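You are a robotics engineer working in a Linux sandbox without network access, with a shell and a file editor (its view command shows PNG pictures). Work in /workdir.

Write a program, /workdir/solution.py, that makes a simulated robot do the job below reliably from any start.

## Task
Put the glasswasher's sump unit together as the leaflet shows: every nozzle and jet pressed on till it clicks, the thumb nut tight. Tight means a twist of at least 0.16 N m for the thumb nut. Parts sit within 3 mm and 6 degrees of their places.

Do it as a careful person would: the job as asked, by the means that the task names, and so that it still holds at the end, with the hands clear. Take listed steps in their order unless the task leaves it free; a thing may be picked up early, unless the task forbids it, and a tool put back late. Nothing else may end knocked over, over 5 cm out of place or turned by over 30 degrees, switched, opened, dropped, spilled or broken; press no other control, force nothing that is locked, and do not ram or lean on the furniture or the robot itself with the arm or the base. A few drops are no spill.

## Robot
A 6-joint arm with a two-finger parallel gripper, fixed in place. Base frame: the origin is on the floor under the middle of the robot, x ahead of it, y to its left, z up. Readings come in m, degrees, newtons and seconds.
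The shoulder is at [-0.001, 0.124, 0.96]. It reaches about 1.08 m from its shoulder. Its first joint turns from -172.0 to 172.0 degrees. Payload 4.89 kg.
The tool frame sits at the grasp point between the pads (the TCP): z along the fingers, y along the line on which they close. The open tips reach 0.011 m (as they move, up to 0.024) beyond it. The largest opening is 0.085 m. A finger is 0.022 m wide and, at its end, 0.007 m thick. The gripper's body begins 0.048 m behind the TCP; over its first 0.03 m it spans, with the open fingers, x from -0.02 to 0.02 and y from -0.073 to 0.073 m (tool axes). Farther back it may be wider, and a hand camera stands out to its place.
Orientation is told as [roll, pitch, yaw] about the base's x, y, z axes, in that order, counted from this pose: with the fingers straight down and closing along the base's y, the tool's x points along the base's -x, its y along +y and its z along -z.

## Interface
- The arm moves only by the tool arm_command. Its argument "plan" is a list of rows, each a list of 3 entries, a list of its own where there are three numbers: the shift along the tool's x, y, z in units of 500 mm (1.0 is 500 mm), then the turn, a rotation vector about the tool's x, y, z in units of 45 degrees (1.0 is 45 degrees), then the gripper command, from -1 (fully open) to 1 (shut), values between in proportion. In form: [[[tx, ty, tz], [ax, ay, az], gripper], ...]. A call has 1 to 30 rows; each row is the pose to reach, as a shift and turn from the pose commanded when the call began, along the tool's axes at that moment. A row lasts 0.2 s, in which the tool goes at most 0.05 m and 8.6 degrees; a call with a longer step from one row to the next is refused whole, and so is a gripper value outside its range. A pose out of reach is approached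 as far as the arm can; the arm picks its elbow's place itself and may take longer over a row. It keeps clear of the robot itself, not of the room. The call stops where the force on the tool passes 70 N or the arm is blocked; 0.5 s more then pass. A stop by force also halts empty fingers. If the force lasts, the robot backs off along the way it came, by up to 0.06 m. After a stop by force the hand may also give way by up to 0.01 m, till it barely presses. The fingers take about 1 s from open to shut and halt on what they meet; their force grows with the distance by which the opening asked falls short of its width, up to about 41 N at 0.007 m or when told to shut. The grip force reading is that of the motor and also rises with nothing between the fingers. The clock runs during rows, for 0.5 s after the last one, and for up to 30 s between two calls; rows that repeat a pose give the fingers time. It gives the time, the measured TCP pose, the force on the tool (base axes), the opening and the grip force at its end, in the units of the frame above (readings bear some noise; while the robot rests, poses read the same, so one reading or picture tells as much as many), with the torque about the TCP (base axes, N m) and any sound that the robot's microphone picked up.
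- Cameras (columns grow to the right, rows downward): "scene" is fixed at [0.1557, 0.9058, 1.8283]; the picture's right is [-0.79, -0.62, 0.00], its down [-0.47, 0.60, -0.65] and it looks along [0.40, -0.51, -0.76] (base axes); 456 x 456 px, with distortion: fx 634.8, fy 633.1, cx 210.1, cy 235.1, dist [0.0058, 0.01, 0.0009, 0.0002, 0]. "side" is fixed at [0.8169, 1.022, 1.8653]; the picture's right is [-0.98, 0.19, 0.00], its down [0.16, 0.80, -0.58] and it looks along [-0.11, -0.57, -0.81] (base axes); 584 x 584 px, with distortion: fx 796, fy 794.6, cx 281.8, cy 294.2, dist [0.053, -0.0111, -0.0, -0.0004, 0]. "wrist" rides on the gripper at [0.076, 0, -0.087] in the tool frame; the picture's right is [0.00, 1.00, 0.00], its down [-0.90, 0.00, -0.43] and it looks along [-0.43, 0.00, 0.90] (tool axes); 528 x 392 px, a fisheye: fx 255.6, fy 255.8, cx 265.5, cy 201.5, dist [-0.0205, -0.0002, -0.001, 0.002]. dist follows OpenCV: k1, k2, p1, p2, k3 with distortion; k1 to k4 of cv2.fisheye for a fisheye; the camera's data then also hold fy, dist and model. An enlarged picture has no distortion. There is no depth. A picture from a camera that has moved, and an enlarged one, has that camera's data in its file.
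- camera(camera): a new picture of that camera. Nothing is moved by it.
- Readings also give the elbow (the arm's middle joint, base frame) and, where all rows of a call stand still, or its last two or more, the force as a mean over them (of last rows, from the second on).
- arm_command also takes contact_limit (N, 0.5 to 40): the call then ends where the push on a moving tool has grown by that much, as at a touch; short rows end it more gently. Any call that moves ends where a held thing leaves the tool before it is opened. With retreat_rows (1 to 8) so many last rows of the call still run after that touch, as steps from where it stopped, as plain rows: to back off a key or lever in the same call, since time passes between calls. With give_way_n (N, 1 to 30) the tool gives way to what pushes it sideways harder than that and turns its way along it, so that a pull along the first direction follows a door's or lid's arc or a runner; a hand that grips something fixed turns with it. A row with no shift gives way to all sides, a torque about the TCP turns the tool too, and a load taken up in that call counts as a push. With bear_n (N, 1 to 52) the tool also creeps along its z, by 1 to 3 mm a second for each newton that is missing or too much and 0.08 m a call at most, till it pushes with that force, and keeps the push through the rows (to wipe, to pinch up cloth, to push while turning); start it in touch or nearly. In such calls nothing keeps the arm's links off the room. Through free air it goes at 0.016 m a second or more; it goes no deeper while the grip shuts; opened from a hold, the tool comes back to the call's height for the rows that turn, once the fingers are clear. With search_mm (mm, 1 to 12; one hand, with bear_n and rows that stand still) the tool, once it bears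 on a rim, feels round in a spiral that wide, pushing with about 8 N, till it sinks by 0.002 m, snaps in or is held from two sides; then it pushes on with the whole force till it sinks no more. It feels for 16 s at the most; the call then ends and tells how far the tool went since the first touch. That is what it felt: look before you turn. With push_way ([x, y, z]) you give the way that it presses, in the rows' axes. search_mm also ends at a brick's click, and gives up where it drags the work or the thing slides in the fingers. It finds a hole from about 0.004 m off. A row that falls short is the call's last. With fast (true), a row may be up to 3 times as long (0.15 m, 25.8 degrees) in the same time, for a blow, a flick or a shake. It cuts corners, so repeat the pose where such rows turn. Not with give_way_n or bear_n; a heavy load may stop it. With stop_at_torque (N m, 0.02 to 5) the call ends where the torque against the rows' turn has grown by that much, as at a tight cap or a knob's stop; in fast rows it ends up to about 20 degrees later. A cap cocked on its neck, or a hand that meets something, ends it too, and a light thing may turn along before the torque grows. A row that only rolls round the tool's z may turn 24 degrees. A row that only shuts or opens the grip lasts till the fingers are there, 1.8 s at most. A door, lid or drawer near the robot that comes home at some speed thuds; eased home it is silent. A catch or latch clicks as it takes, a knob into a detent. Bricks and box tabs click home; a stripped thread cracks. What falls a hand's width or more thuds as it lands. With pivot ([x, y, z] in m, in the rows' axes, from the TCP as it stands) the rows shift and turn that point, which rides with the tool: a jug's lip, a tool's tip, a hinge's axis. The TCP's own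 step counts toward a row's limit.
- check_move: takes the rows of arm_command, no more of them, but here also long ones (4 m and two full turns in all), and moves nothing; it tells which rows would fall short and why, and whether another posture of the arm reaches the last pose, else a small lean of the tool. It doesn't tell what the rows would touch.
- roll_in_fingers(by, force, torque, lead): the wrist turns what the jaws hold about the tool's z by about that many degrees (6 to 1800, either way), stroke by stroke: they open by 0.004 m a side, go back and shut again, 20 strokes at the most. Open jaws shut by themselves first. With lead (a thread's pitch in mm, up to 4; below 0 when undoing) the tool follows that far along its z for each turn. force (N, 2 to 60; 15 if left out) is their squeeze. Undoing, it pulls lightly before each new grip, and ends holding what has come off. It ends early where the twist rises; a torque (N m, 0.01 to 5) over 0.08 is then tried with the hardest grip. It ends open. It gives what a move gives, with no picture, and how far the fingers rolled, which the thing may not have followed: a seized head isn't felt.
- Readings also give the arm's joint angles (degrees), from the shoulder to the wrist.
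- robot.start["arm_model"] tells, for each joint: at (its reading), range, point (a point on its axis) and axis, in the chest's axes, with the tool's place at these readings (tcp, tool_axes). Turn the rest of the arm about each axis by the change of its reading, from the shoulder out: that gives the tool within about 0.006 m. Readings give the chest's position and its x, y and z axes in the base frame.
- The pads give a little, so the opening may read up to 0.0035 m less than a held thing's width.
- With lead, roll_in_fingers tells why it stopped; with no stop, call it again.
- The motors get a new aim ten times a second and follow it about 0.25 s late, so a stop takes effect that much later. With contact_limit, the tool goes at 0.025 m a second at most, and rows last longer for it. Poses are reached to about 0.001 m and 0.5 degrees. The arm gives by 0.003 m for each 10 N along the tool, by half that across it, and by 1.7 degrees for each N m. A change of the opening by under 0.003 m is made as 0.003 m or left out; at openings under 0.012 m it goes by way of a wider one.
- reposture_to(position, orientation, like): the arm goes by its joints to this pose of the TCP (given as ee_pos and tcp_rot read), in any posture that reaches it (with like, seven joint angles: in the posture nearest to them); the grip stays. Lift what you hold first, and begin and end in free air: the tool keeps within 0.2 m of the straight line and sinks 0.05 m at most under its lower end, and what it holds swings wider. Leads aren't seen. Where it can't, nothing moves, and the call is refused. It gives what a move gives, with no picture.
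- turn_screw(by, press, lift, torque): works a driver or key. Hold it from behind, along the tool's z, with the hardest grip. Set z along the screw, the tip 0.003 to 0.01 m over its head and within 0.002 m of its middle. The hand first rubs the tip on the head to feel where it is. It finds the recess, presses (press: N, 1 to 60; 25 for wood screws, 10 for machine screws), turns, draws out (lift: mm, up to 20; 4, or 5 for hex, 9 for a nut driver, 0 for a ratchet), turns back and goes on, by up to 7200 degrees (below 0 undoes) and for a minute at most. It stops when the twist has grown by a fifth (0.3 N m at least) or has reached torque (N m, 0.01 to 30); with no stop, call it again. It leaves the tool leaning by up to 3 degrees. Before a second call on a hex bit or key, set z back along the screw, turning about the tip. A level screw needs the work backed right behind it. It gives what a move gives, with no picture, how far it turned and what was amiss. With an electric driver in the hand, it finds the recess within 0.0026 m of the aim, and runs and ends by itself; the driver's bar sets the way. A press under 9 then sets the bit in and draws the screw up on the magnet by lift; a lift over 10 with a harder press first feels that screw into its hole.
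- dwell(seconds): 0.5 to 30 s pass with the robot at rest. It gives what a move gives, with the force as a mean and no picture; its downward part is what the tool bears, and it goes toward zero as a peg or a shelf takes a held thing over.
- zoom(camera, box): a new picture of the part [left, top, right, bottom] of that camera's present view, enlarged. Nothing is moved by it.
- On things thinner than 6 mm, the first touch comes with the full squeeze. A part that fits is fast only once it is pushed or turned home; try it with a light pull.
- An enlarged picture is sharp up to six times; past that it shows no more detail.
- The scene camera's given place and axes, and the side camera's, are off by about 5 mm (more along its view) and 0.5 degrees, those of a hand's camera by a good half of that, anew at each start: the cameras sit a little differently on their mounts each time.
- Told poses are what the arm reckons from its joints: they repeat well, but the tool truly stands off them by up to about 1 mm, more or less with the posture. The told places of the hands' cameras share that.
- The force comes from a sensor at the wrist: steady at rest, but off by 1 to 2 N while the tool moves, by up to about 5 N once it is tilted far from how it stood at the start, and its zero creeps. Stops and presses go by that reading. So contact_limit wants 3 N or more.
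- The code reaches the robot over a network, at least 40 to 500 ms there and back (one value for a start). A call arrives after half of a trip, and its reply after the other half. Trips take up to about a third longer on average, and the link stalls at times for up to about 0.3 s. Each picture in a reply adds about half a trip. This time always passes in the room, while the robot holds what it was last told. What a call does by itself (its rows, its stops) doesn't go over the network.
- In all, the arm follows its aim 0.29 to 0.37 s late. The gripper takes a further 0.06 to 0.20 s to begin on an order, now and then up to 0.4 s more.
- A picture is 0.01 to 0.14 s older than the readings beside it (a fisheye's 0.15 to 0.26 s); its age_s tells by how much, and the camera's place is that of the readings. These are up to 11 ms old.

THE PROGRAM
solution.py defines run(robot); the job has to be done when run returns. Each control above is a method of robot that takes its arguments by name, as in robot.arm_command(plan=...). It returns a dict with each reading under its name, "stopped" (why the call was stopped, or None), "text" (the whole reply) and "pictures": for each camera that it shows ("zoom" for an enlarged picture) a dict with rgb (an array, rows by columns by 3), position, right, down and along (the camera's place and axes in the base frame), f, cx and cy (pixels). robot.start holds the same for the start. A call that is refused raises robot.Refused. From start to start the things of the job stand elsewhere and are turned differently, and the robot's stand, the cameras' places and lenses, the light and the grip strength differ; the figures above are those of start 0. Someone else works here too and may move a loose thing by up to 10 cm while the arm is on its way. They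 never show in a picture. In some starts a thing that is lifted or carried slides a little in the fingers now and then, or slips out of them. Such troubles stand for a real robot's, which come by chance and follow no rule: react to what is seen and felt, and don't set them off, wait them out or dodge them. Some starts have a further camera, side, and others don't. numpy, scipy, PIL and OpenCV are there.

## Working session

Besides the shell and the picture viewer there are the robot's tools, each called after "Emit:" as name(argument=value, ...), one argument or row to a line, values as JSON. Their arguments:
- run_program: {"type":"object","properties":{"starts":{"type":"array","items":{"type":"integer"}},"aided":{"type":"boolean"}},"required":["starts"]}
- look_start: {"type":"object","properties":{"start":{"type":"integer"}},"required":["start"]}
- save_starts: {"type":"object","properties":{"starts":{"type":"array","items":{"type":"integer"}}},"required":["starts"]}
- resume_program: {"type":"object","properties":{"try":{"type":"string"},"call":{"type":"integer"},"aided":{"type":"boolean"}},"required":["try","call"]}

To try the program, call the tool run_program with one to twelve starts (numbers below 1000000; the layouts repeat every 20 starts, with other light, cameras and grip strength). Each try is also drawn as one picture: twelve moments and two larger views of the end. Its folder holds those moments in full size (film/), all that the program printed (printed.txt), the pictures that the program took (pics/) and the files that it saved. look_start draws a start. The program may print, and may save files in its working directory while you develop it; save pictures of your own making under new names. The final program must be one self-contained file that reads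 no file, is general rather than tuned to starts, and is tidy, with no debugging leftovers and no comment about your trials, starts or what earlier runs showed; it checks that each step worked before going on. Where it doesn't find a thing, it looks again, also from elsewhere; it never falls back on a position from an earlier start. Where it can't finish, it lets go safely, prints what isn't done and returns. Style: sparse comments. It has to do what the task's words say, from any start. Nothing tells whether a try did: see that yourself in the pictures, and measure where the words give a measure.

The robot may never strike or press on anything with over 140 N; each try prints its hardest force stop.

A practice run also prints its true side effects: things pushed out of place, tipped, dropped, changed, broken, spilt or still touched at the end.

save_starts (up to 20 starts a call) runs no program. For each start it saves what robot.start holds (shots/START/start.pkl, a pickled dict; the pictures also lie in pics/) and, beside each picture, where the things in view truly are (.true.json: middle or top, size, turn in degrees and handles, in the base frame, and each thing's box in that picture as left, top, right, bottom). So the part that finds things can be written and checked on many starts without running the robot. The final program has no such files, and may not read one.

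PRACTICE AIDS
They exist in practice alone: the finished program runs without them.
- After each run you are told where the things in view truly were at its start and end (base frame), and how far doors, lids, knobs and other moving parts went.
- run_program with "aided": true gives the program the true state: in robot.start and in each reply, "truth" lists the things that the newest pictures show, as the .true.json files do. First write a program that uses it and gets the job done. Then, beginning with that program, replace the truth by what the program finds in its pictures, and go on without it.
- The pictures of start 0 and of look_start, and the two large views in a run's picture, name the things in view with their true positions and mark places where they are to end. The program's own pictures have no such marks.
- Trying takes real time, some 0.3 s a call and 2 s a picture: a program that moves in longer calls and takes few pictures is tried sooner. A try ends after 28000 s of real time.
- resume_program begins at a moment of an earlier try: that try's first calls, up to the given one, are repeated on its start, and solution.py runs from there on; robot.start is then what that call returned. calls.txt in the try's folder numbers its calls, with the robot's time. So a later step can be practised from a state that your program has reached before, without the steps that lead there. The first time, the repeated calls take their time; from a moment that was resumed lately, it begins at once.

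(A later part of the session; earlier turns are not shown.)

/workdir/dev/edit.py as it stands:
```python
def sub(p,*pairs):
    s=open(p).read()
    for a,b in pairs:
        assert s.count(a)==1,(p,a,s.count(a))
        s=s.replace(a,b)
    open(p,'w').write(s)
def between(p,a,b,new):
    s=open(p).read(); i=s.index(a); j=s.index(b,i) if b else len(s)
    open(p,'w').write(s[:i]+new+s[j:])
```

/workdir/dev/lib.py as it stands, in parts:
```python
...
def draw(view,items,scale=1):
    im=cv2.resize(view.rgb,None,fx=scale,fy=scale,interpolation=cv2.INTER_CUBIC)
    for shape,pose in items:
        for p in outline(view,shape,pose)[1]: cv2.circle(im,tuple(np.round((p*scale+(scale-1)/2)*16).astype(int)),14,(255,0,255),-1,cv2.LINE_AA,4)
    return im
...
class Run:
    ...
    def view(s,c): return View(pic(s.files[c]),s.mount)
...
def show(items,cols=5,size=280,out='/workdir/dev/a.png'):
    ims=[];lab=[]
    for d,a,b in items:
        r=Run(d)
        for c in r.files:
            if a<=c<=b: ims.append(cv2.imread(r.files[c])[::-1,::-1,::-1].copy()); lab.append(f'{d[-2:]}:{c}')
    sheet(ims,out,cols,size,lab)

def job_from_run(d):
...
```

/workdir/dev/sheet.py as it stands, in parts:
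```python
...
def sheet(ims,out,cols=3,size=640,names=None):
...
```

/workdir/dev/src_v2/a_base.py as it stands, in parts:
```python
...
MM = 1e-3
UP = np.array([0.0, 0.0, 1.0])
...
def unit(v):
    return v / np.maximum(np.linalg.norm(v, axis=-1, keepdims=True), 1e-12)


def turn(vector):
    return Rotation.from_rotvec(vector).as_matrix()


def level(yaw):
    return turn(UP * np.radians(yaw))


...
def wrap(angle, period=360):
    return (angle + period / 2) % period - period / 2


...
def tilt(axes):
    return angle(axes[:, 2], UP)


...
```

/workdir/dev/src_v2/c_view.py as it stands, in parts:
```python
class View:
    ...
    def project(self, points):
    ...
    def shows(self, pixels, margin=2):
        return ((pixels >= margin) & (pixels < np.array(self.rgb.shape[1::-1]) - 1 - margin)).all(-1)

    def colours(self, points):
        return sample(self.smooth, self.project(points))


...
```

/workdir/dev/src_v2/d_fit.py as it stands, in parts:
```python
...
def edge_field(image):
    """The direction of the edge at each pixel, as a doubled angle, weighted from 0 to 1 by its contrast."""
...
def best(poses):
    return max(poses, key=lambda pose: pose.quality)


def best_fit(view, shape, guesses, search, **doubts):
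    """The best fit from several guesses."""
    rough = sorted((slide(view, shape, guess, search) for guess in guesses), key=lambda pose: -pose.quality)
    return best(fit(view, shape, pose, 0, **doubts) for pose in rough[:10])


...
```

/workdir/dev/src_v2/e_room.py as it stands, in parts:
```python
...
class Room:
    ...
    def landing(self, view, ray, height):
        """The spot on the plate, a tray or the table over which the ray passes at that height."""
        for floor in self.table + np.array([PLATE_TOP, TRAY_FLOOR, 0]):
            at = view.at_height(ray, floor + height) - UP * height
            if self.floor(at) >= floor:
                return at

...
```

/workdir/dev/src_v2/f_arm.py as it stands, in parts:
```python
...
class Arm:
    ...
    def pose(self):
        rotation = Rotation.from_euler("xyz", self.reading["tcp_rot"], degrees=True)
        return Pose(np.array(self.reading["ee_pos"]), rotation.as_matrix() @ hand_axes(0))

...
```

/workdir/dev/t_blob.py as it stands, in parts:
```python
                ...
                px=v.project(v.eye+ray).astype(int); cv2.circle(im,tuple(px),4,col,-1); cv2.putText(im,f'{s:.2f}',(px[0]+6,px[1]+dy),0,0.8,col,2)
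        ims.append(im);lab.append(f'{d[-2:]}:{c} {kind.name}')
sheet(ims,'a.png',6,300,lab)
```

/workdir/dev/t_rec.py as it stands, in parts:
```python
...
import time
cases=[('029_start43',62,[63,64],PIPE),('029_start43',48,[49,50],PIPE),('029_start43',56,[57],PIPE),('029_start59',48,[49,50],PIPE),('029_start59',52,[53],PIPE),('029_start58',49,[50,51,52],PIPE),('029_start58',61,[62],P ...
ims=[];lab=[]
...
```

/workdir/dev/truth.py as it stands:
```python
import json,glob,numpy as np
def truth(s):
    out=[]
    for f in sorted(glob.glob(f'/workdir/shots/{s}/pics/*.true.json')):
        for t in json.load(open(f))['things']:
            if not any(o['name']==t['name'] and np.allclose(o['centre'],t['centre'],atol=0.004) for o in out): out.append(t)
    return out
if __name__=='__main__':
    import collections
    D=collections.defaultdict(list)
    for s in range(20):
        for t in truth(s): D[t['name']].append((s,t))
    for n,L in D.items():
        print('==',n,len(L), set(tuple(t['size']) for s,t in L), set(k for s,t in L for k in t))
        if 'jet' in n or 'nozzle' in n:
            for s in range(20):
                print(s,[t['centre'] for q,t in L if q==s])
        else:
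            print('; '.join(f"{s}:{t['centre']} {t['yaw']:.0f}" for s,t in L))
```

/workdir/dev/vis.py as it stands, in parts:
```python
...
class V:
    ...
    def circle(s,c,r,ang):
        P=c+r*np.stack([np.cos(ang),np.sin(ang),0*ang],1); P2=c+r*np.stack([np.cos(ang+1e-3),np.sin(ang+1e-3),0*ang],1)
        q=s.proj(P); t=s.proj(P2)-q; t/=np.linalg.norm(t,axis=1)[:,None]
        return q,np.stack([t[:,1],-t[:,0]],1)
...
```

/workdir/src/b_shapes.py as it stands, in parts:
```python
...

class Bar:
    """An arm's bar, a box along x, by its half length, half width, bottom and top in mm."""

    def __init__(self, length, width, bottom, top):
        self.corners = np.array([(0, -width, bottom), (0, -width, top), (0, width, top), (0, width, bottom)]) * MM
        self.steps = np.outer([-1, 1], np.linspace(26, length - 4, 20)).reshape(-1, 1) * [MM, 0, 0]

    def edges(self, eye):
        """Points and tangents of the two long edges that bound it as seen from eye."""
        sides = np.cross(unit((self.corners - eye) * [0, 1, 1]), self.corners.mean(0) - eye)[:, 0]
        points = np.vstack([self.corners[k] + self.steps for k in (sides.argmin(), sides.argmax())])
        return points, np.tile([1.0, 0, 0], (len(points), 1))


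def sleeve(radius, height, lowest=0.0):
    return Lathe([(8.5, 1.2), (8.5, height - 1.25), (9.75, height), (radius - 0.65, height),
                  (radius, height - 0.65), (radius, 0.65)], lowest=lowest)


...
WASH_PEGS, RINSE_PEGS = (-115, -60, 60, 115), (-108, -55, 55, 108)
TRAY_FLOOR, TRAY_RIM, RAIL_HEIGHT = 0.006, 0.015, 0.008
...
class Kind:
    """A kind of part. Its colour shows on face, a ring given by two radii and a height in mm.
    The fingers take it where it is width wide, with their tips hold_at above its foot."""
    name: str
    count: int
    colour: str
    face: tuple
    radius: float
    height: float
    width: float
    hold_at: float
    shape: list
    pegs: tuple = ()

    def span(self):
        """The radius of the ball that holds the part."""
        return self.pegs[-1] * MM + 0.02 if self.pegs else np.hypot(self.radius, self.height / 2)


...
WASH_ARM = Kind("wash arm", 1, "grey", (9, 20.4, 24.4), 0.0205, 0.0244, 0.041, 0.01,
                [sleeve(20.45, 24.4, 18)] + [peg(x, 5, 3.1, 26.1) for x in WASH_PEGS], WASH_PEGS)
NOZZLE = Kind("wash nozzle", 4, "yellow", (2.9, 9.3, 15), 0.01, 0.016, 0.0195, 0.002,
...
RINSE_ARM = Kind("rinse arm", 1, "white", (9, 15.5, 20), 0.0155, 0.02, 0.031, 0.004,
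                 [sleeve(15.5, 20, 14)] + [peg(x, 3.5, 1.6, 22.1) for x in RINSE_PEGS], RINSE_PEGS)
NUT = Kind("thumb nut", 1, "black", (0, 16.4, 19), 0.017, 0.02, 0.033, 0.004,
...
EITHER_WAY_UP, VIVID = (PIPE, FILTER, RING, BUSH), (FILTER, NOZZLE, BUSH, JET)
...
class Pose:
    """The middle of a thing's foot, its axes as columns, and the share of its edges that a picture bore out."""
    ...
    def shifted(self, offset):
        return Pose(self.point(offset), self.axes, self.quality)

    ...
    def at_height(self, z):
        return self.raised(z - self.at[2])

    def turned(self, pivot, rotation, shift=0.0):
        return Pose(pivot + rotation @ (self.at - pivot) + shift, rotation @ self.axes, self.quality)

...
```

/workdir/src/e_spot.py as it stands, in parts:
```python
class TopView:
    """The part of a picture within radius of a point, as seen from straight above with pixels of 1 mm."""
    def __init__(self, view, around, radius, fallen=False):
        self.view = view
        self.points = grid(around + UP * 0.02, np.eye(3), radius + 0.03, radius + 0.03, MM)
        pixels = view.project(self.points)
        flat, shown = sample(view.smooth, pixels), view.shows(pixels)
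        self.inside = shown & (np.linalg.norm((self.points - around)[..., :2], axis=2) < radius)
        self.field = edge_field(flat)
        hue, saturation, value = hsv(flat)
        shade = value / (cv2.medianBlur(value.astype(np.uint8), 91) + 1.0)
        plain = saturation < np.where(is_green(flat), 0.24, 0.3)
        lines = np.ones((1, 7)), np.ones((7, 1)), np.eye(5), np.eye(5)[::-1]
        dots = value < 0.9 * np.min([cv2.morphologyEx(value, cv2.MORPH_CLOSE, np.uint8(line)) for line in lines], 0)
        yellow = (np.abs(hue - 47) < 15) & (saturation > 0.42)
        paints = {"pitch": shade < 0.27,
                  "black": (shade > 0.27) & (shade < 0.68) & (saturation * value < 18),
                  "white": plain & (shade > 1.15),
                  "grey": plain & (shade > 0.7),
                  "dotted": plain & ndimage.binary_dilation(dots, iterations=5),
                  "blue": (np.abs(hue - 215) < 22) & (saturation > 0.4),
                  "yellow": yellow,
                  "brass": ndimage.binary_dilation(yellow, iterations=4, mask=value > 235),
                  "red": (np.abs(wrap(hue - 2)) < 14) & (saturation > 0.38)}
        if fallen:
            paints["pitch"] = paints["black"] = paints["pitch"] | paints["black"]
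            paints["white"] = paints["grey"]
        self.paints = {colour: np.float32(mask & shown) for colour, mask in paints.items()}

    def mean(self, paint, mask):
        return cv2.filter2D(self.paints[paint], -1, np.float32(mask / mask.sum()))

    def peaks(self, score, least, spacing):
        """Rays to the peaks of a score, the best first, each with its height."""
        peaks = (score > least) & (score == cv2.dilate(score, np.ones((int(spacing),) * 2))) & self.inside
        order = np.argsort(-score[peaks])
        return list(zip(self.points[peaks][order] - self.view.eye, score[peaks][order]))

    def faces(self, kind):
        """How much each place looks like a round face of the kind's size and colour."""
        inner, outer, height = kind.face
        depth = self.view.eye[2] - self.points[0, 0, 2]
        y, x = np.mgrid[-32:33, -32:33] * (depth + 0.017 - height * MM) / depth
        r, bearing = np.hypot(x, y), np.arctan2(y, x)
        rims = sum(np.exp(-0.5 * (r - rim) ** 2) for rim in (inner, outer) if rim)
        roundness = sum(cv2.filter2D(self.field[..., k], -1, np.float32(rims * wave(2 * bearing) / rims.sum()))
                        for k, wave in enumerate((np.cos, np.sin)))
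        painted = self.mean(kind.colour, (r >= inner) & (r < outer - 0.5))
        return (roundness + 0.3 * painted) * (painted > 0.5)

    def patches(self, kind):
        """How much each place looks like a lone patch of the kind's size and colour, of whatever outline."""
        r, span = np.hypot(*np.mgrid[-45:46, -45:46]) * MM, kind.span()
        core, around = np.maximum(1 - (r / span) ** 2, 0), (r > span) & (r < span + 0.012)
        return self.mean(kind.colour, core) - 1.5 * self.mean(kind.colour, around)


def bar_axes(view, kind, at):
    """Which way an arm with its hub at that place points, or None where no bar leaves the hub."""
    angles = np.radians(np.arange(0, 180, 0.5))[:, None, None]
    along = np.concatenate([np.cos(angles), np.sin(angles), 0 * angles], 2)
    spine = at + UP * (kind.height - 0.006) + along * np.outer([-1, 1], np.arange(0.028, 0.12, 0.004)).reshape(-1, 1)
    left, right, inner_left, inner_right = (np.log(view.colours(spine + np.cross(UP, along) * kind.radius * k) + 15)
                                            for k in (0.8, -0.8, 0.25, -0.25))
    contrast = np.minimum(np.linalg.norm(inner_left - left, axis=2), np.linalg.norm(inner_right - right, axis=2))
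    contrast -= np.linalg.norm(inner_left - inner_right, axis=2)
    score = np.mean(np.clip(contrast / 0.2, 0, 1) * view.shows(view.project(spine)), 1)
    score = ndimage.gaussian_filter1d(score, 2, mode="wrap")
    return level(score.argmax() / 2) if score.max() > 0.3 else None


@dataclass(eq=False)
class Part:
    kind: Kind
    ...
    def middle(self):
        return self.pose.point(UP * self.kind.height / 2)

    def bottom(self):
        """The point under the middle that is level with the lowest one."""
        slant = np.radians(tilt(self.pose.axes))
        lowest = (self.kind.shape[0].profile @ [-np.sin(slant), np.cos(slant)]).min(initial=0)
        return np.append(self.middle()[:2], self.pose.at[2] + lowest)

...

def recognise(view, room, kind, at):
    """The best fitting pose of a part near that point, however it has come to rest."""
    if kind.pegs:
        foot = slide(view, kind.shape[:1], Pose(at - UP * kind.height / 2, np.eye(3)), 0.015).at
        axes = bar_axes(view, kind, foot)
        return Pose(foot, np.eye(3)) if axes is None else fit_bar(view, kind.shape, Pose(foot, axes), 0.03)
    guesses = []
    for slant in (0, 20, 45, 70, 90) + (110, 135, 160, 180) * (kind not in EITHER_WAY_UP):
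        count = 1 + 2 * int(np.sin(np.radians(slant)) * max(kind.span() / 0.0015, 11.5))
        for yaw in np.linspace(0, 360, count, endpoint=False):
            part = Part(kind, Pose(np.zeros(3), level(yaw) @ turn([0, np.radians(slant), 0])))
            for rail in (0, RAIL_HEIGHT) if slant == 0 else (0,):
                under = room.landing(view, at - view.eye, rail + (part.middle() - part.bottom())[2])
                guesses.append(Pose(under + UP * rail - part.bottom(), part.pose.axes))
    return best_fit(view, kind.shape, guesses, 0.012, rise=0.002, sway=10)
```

View /workdir/dev/a.png

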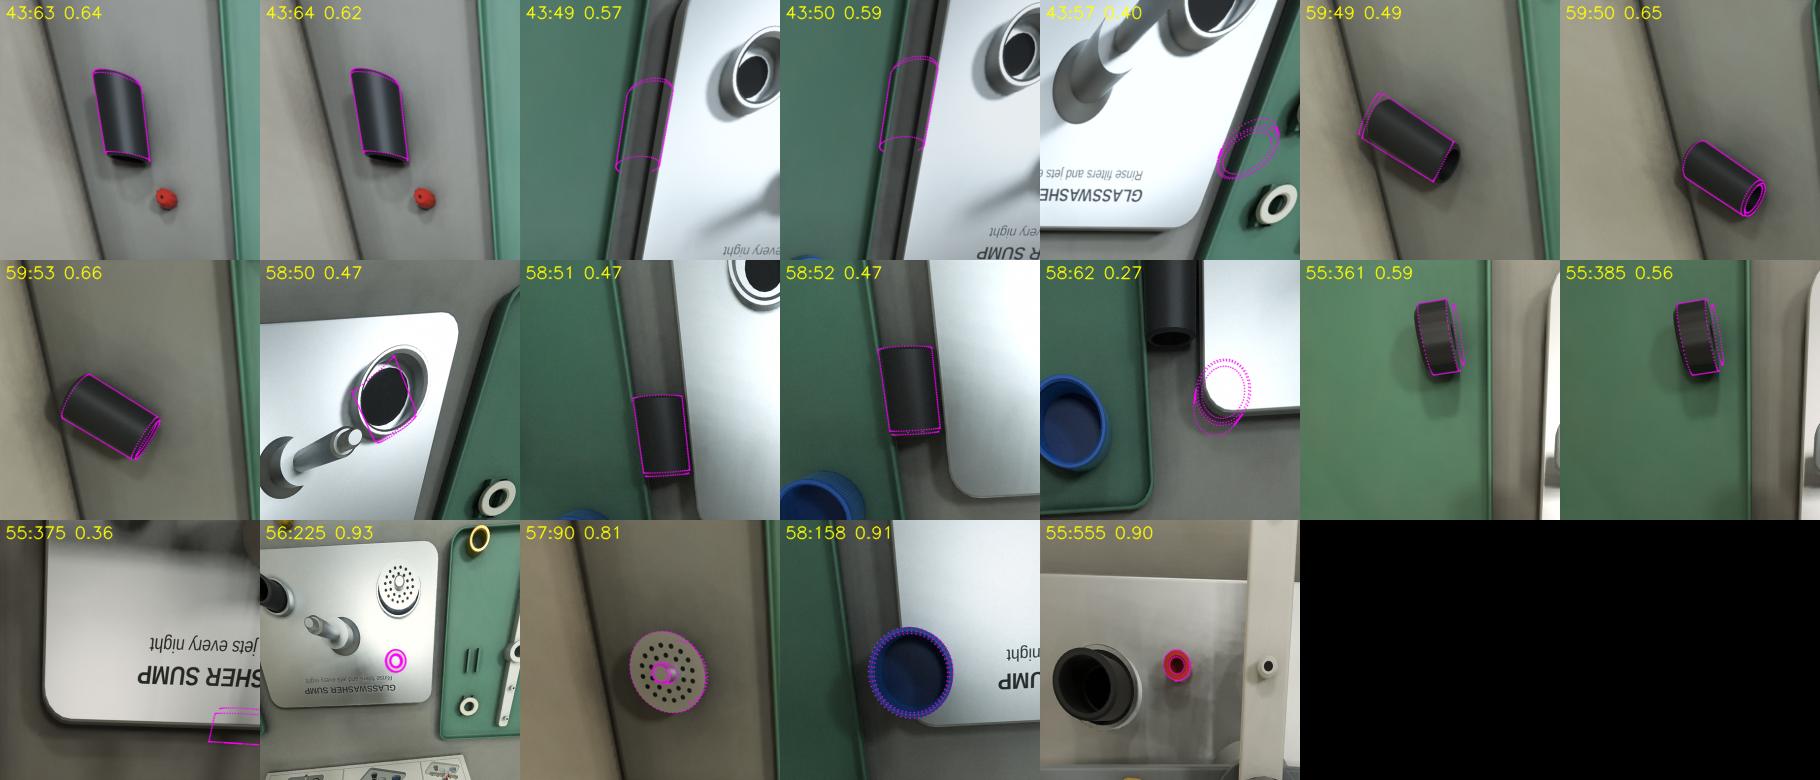

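```bash
cd /workdir/dev && python3 - <<'EOF'
from edit import *
between('/workdir/src/e_spot.py','    guesses = []\n    for slant','','''    fits = []
    for slant in np.radians((0, 20, 45, 70, 90) + (110, 135, 160, 180) * (kind not in EITHER_WAY_UP)):
        guesses = []
        for yaw in np.linspace(0, 360, 1 + 2 * int(np.sin(slant) * max(kind.span() / 0.0015, 12)), endpoint=False):
            part = Part(kind, Pose(np.zeros(3), level(yaw) @ turn([0, slant, 0])))
            for rail in (0, RAIL_HEIGHT) if slant == 0 else (0,):
                under = room.landing(view, at - view.eye, rail + (part.middle() - part.bottom())[2])
                guesses.append(Pose(under + UP * rail - part.bottom(), part.pose.axes))
        fits.append(best_fit(view, kind.shape, guesses, 0.012, rise=0.002, sway=10))
    return max(fits, key=lambda pose: pose.quality - 0.08 * (abs(wrap(tilt(pose.axes), 90)) > 10))


''')
EOF
python3 t_rec.py; python3 -c "
from lib import *
show([('029_start55',488,504),('029_start57',151,152),('029_start56',282,284),('029_start58',239,240),('029_start55',305,309),('029_start56',262,268)],6,300)"
```

```text
43 63 overflow pipe s=0.58 q=0.64 tilt=88 [-5. -5. -9.] -0.7 1.4s
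43 64 overflow pipe s=0.58 q=0.62 tilt=88 [-5. -5. -9.] -0.7 1.5s
43 49 overflow pipe s=0.29 q=0.57 tilt=100 [-11.  -1.  -9.] -3.6 1.6s
43 50 overflow pipe s=0.29 q=0.59 tilt=100 [-11.  -1.  -9.] -3.4 1.5s
43 57 overflow pipe s=0.22 q=0.34 tilt=96 [-7. 16. -9.] 20.1 1.5s
59 49 overflow pipe s=0.68 q=0.46 tilt=91 [-1.  5. -9.] -0.8 1.7s
59 50 overflow pipe s=0.68 q=0.65 tilt=92 [-1.  4. -9.] -0.3 1.4s
59 53 overflow pipe s=0.70 q=0.66 tilt=92 [-1. -2. -9.] -0.5 1.4s
58 50 overflow pipe s=0.55 q=0.47 tilt=91 [-4. 14. -9.] 21.6 1.1s
58 51 overflow pipe s=0.63 q=0.47 tilt=88 [-5. -0. -9.] -0.4 1.2s
58 52 overflow pipe s=0.63 q=0.47 tilt=88 [-5. -1. -9.] -0.9 1.4s
58 62 overflow pipe s=0.17 q=0.27 tilt=2 [ -8. -10.   8.] 7.5 1.1s
55 361 thumb nut s=0.82 q=0.59 tilt=88 [3. 5. 6.] 4.9 1.5s
55 385 thumb nut s=0.79 q=0.56 tilt=88 [3. 6. 6.] 5.0 1.4s
55 375 thumb nut s=0.29 q=0.36 tilt=85 [1. 9. 7.] -0.5 1.4s
56 225 bearing ring s=0.53 q=0.93 tilt=5 [ 0. -1.  8.] 29.4 1.1s
57 90 scrap strainer s=0.70 q=0.81 tilt=0 [ 0.  2. -0.] -0.0 2.1s
58 158 fine filter s=0.97 q=0.91 tilt=0 [-0.  2.  0.] 22.1 1.2s
55 555 rinse jet s=0.80 q=0.93 tilt=173 [ 0. -0.  0.] 22.0 1.3s
```

View /workdir/dev/a.png

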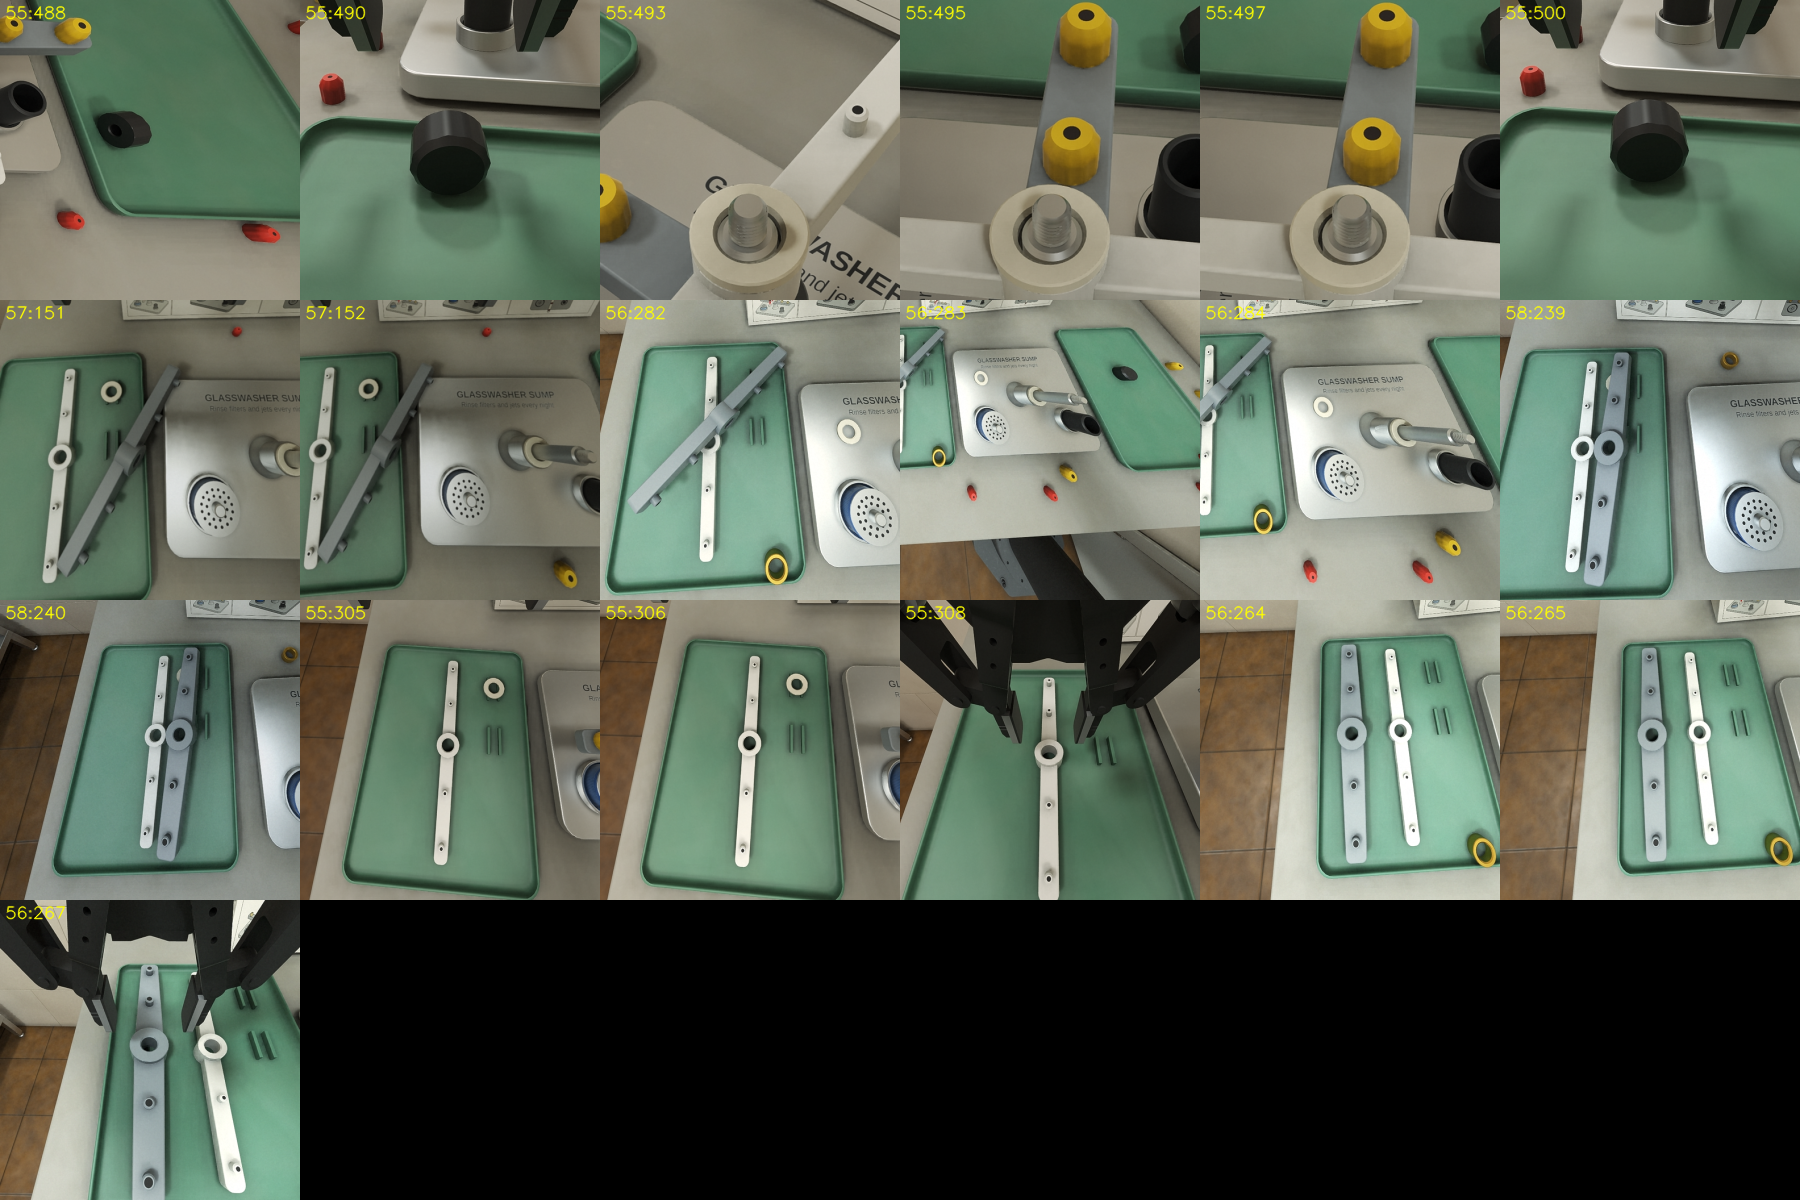

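```bash
cd /workdir/dev && python3 - <<'EOF'
from edit import *
between('/workdir/src/b_shapes.py','class Bar:','def sleeve','''class Bar:
    """An arm's bar, a box along x, by its length, width and height in mm."""

    def __init__(self, *size):
        self.length, self.width, self.height = np.array(size) * MM

    def edges(self, eye):
        """Points and tangents of its outline as seen from eye, without the stretch at the hub."""
        corners = np.array([(0, -0.5, 0), (0, -0.5, 1), (0, 0.5, 1), (0, 0.5, 0)]) * [0, self.width, self.height]
        sides = np.cross(unit((corners - eye) * [0, 1, 1]), corners.mean(0) - eye)[:, 0]
        across = np.linspace(corners[sides.argmin()], corners[sides.argmax()], 12)
        along = np.outer([-1, 1], np.linspace(0.026, self.length / 2 - 0.006, 40)).reshape(-1, 1) * [1, 0, 0]
        end = np.array([self.length / 2, 0, 0])
        points = np.vstack([across[0] + along, across[-1] + along, across[2:-2] + end, across[2:-2] - end])
        return points, np.repeat([unit(end), unit(across[1] - across[0])], [2 * len(along), 16], 0)


''')
sub('/workdir/src/b_shapes.py',("    pegs: tuple = ()\n","    pegs: tuple = ()\n    bar: Bar = None\n"),
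("for x in WASH_PEGS], WASH_PEGS)","for x in WASH_PEGS], WASH_PEGS, Bar(260, 24, 18))"),
("for x in RINSE_PEGS], RINSE_PEGS)","for x in RINSE_PEGS], RINSE_PEGS, Bar(240, 16, 14))"))
sub('/workdir/src/e_spot.py',('''

def bar_axes(''','''
    def stripes(self, bar):
        """How much each place looks like the middle between the two long edges of a bar."""
        y, x = np.mgrid[-160:161, -160:161] * MM
        score = 0
        for a in np.radians(np.arange(0, 180, 1.5)):
            across, along = np.abs(x * np.cos(a) + y * np.sin(a)), np.abs(y * np.cos(a) - x * np.sin(a))
            lines = np.exp(-0.5 * ((across - 0.47 * bar.width) / 0.0015) ** 2) * (along < bar.length / 2 + 0.03)
            kernel = lines * np.where((along > 0.012) & (along < bar.length / 2), 1, -1)
            edges = self.field @ np.float32([np.cos(2 * a), np.sin(2 * a)])
            score = np.maximum(score, cv2.filter2D(edges, -1, np.float32(kernel / kernel.sum())))
        return score


def bar_axes('''))
EOF
cat > t_arm.py <<'EOF'
from lib import *
import time
cases=[('029_start57',151,WASH_ARM),('029_start57',152,WASH_ARM),('029_start56',282,WASH_ARM),('029_start58',239,WASH_ARM),('029_start55',305,RINSE_ARM),('029_start56',264,WASH_ARM),('029_start43',48,WASH_ARM),('029_start55',100,RINSE_ARM)]
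ims=[];lab=[]
for d,c,kind in cases:
    r,job=job_from_run(d); v=r.view(c); t=time.time()
    mid=v.at_height(v.ray(np.array(v.rgb.shape[1::-1])/2),job.room.table)
    top=TopView(v,mid,0.24,True); f,p=top.faces(kind),top.stripes(kind.bar); print(time.time()-t)
    im=v.rgb.copy()
    for sc,col,least,dy in((f,(255,0,255),0.5,0),(p,(255,255,0),0.15,22)):
        for ray,s in top.peaks(sc,least,50)[:6]:
            px=v.project(v.eye+ray).astype(int); cv2.circle(im,tuple(px),3,col,-1); cv2.putText(im,f'{s:.2f}',(px[0]+6,px[1]+dy),0,0.6,col,2)
    ims.append(im);lab.append(f'{d[-2:]}:{c} {kind.name}')
sheet(ims,'a.png',4,420,lab)
EOF
python3 t_arm.py | head -2
```

```text
2.909487247467041
2.954834461212158
```

View /workdir/dev/a.png

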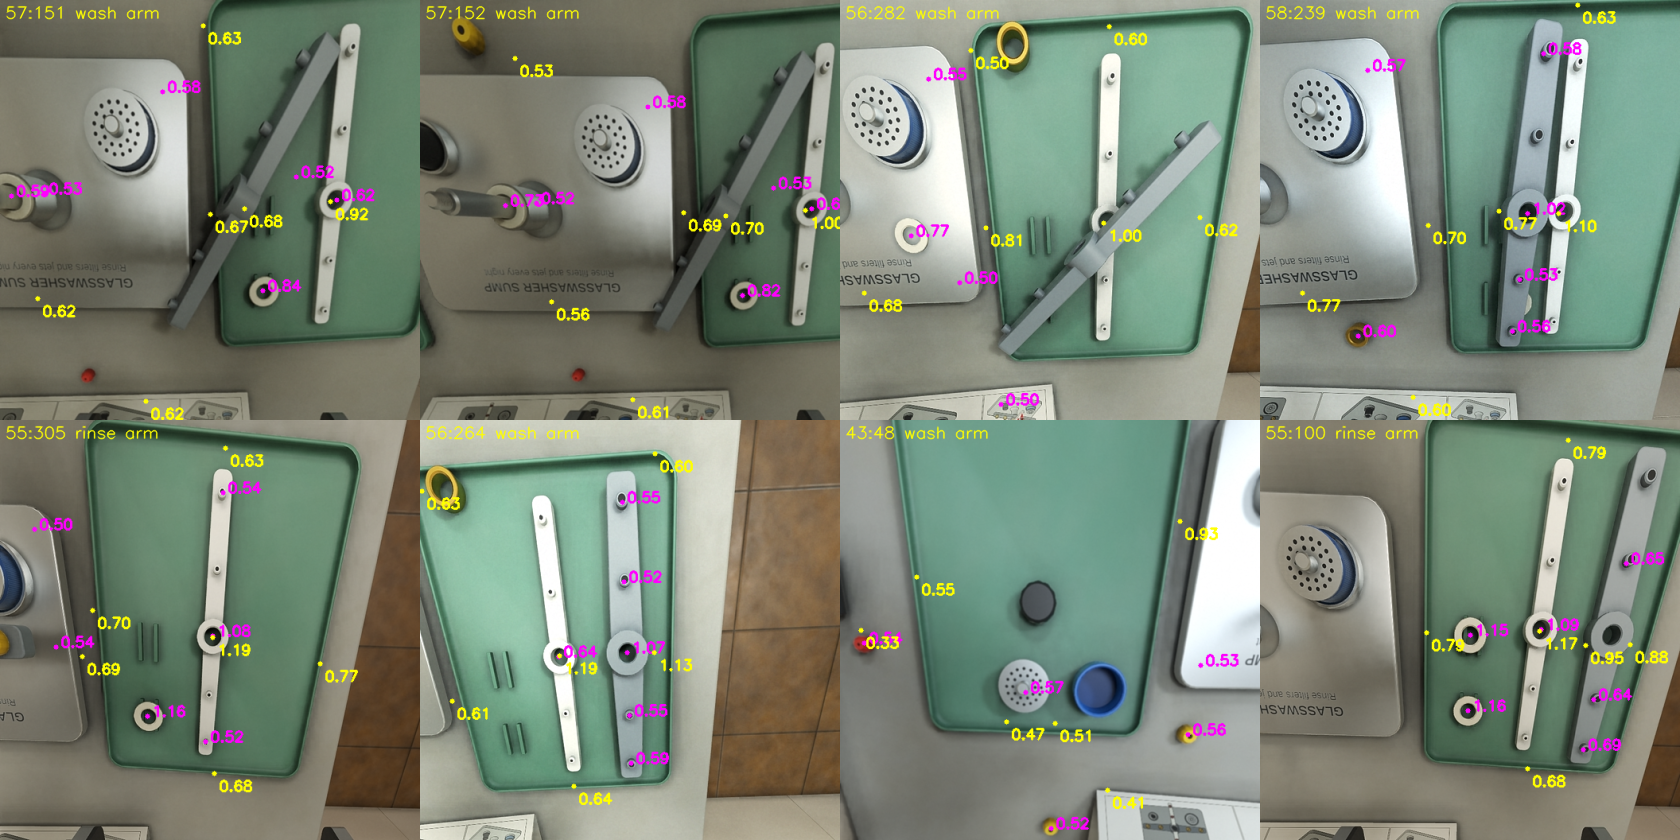

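```bash
cd /workdir/dev && python3 - <<'EOF'
from edit import *
p='/workdir/src/e_spot.py'
between(p,'    def stripes(self, bar):','@dataclass(eq=False)\nclass Part','''    def stripes(self, kind):
        """How much each place looks like the middle of an arm's bar."""
        cells, score = np.mgrid[-130:131, -130:131].transpose(1, 2, 0), 0
        near = np.linalg.norm(cells, axis=2) * MM < kind.bar.length / 2
        for across in (level(yaw)[0, :2] for yaw in range(0, 180, 2)):
            marks = stripe(lambda aside: np.roll(self.flat, np.int32(np.round(across * aside / MM)), (0, 1)), kind)
            score = np.maximum(score, mean(marks * self.paints[kind.colour], near & (np.abs(cells @ across) < 2)))
        return score


def mean(image, weights):
    return cv2.filter2D(image, -1, np.float32(weights / weights.sum()))


def stripe(colours, kind):
    """How clearly a line runs along an arm's bar, from 0 to 1; colours gives what is seen so far aside from it."""
    left, right, inner_left, inner_right = (np.log(colours(kind.radius * k) + 15) for k in (0.8, -0.8, 0.25, -0.25))
    contrast = np.minimum(np.linalg.norm(inner_left - left, axis=2), np.linalg.norm(inner_right - right, axis=2))
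    return np.clip((contrast - np.linalg.norm(inner_left - inner_right, axis=2)) / 0.2, 0, 1)


def bar_axes(view, kind, at):
    """Which way an arm with its hub at that place points, or None where no bar leaves the hub."""
    angles = np.radians(np.arange(0, 180, 0.5))[:, None, None]
    along = np.concatenate([np.cos(angles), np.sin(angles), 0 * angles], 2)
    spine = at + UP * kind.bar.height + along * np.outer([-1, 1], np.arange(0.028, 0.12, 0.004)).reshape(-1, 1)
    marks = stripe(lambda aside: view.colours(spine + np.cross(UP, along) * aside), kind)
    score = ndimage.gaussian_filter1d(np.mean(marks * view.shows(view.project(spine)), 1), 2, mode="wrap")
    return level(score.argmax() / 2) if score.max() > 0.3 else None


''')
sub(p,('''    def mean(self, paint, mask):
        return cv2.filter2D(self.paints[paint], -1, np.float32(mask / mask.sum()))

''',''),
("self.mean(kind.colour, (r >= inner)","mean(self.paints[kind.colour], (r >= inner)"),
("self.mean(kind.colour, core) - 1.5 * self.mean(kind.colour, around)","mean(self.paints[kind.colour], core) - 1.5 * mean(self.paints[kind.colour], around)"),
("        self.field = edge_field(flat)\n","        self.flat, self.field = flat, edge_field(flat)\n"))
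sub('t_arm.py',("top.stripes(kind.bar)","top.stripes(kind)"),("top.peaks(sc,least,50)","top.peaks(sc,least,2*kind.radius/MM)"),("0.5,0)","0.7,0)"))
EOF
python3 t_arm.py | head -2
```

```text
5.500411748886108
4.271757125854492
```

View /workdir/dev/a.png

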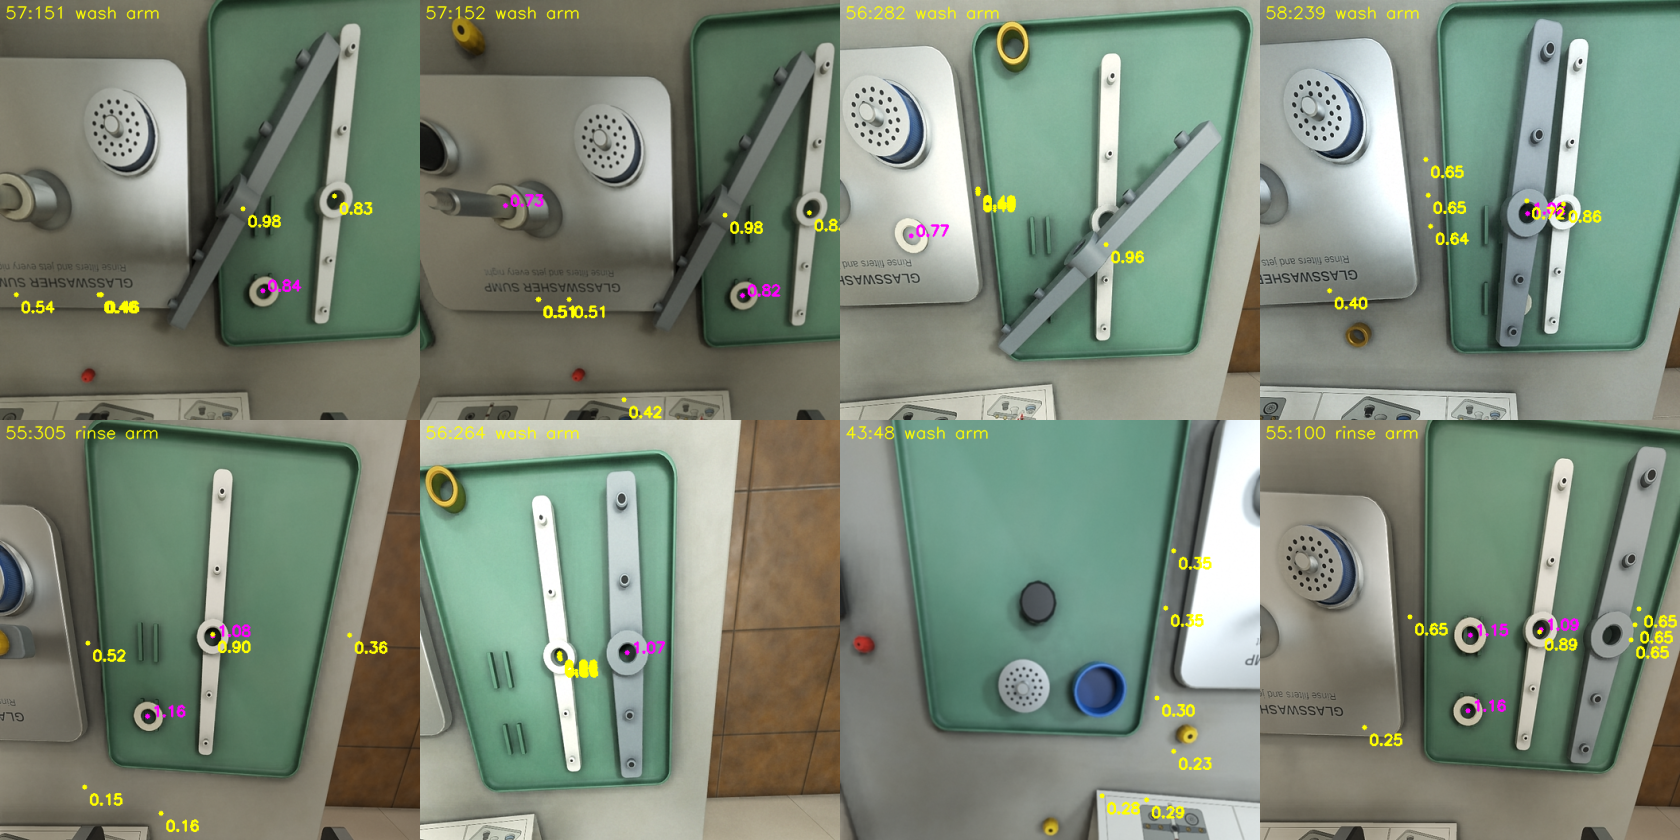

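```bash
cd /workdir/dev && python3 - <<'EOF'
from edit import *
p='/workdir/src/e_spot.py'
sub(p,("near & (np.abs(cells @ across) < 2)))","near * np.exp(-0.4 * (cells @ across) ** 2)))"))
between(p,'def recognise(','    fits = []\n    for slant','''def recognise_arm(view, room, kind, at):
    """The best fitting pose of an arm near that point; it may lie on its side and across other things."""
    shape, ray, floor = kind.shape + [kind.bar], at - view.eye, room.floor(at)
    axes = bar_axes(view, kind, at - UP * kind.bar.height)
    if axes is None:
        return Pose(at, np.eye(3))
    hinge, fits = unit(np.cross(ray, axes[:, 0])), []
    for roll in np.radians([0, 25, -25, 65, -65, 90, -90, 115, -115]):
        rolled = Pose(np.zeros(3), axes @ turn([roll, 0, 0])).shifted(-UP * kind.bar.height / 2)
        guesses = [rolled.turned(0, turn(hinge * pitch), view.at_height(ray, floor + height))
                   for height in np.arange(0.008, 0.05, 0.007) for pitch in np.radians(np.arange(-12, 13, 4))]
        fits.append(best_fit(view, shape, guesses, 0.025, rise=0.005, sway=8, spin=2))
    return best(fits)


def recognise(view, room, kind, at):
    """The best fitting pose of a part near that point, however it has come to rest."""
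    if kind.pegs:
        return recognise_arm(view, room, kind, at)
''')
EOF
cat > t_arm.py <<'EOF'
from lib import *
import time
cases=[('029_start57',151,WASH_ARM),('029_start57',152,WASH_ARM),('029_start56',282,WASH_ARM),('029_start58',239,WASH_ARM),('029_start55',305,RINSE_ARM),('029_start56',264,WASH_ARM)]
ims=[];lab=[]
for d,c,kind in cases:
    r,job=job_from_run(d); v=r.view(c); room=job.room
    mid=v.at_height(v.ray(np.array(v.rgb.shape[1::-1])/2),job.room.table)
    top=TopView(v,mid,0.24,True); res=[]
    for ray,s in top.peaks(np.maximum(top.faces(kind)-0.3,top.stripes(kind)),0.15,2*kind.radius/MM)[:3]:
        at=room.landing(v,ray,kind.height/2)+UP*kind.height/2; t=time.time()
        p=recognise(v,room,kind,at); P=Part(kind,p); res.append(p)
        print(d[-2:],c,f's={s:.2f} q={p.quality:.2f} tilt={tilt(p.axes):.0f} pitch={np.degrees(np.arcsin(p.axes[2,0])):.1f}',np.round((P.middle()-[0,0,room.table])*1000),f'{time.time()-t:.1f}s')
    ims.append(draw(v,[(kind.shape+[kind.bar],best(res))],2));lab.append(f'{d[-2:]}:{c} {kind.name}')
sheet(ims,'a.png',3,600,lab)
EOF
python3 t_arm.py; grep -ih "wash arm" ../runs/029_start5[678]/*.txt | grep -v "^#\|Trying\|Not " | head
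```

```text
57 151 s=0.97 q=0.68 tilt=112 pitch=-2.3 [669. 221.  25.] 8.7s
57 151 s=0.83 q=0.63 tilt=90 pitch=-0.7 [659. 312.  21.] 7.9s
57 151 s=0.54 q=0.00 tilt=0 pitch=0.0 [754. 253.  30.] 0.0s
57 152 s=0.97 q=0.71 tilt=113 pitch=0.2 [668. 220.  27.] 8.5s
57 152 s=0.83 q=0.69 tilt=90 pitch=4.3 [659. 311.  21.] 8.4s
57 152 s=0.52 q=0.00 tilt=0 pitch=0.0 [754. 253.  30.] 0.0s
56 282 s=0.96 q=0.81 tilt=114 pitch=2.6 [678. 487.  29.] 8.6s
56 282 s=0.51 q=0.66 tilt=84 pitch=-10.2 [640. 383.   8.] 8.2s
56 282 s=0.50 q=0.61 tilt=98 pitch=10.3 [595. 386.  22.] 8.3s
58 239 s=0.85 q=0.61 tilt=116 pitch=-10.2 [640. 364.  34.] 7.4s
58 239 s=0.72 q=0.71 tilt=3 pitch=-0.9 [647. 336.  23.] 9.3s
58 239 s=0.68 q=0.79 tilt=94 pitch=9.9 [617. 248.  29.] 9.2s
55 305 s=0.90 q=0.85 tilt=112 pitch=-7.5 [ 685. -167.   32.] 8.0s
55 305 s=0.86 q=0.00 tilt=0 pitch=0.0 [ 698. -278.   26.] 0.0s
55 305 s=0.52 q=0.65 tilt=127 pitch=13.3 [ 600. -249.   29.] 8.2s
56 264 s=0.83 q=0.63 tilt=106 pitch=4.3 [646. 506.  10.] 8.4s
56 264 s=0.83 q=0.60 tilt=106 pitch=0.3 [645. 506.  10.] 8.8s
56 264 s=0.83 q=0.61 tilt=106 pitch=0.4 [645. 506.  10.] 8.8s
```

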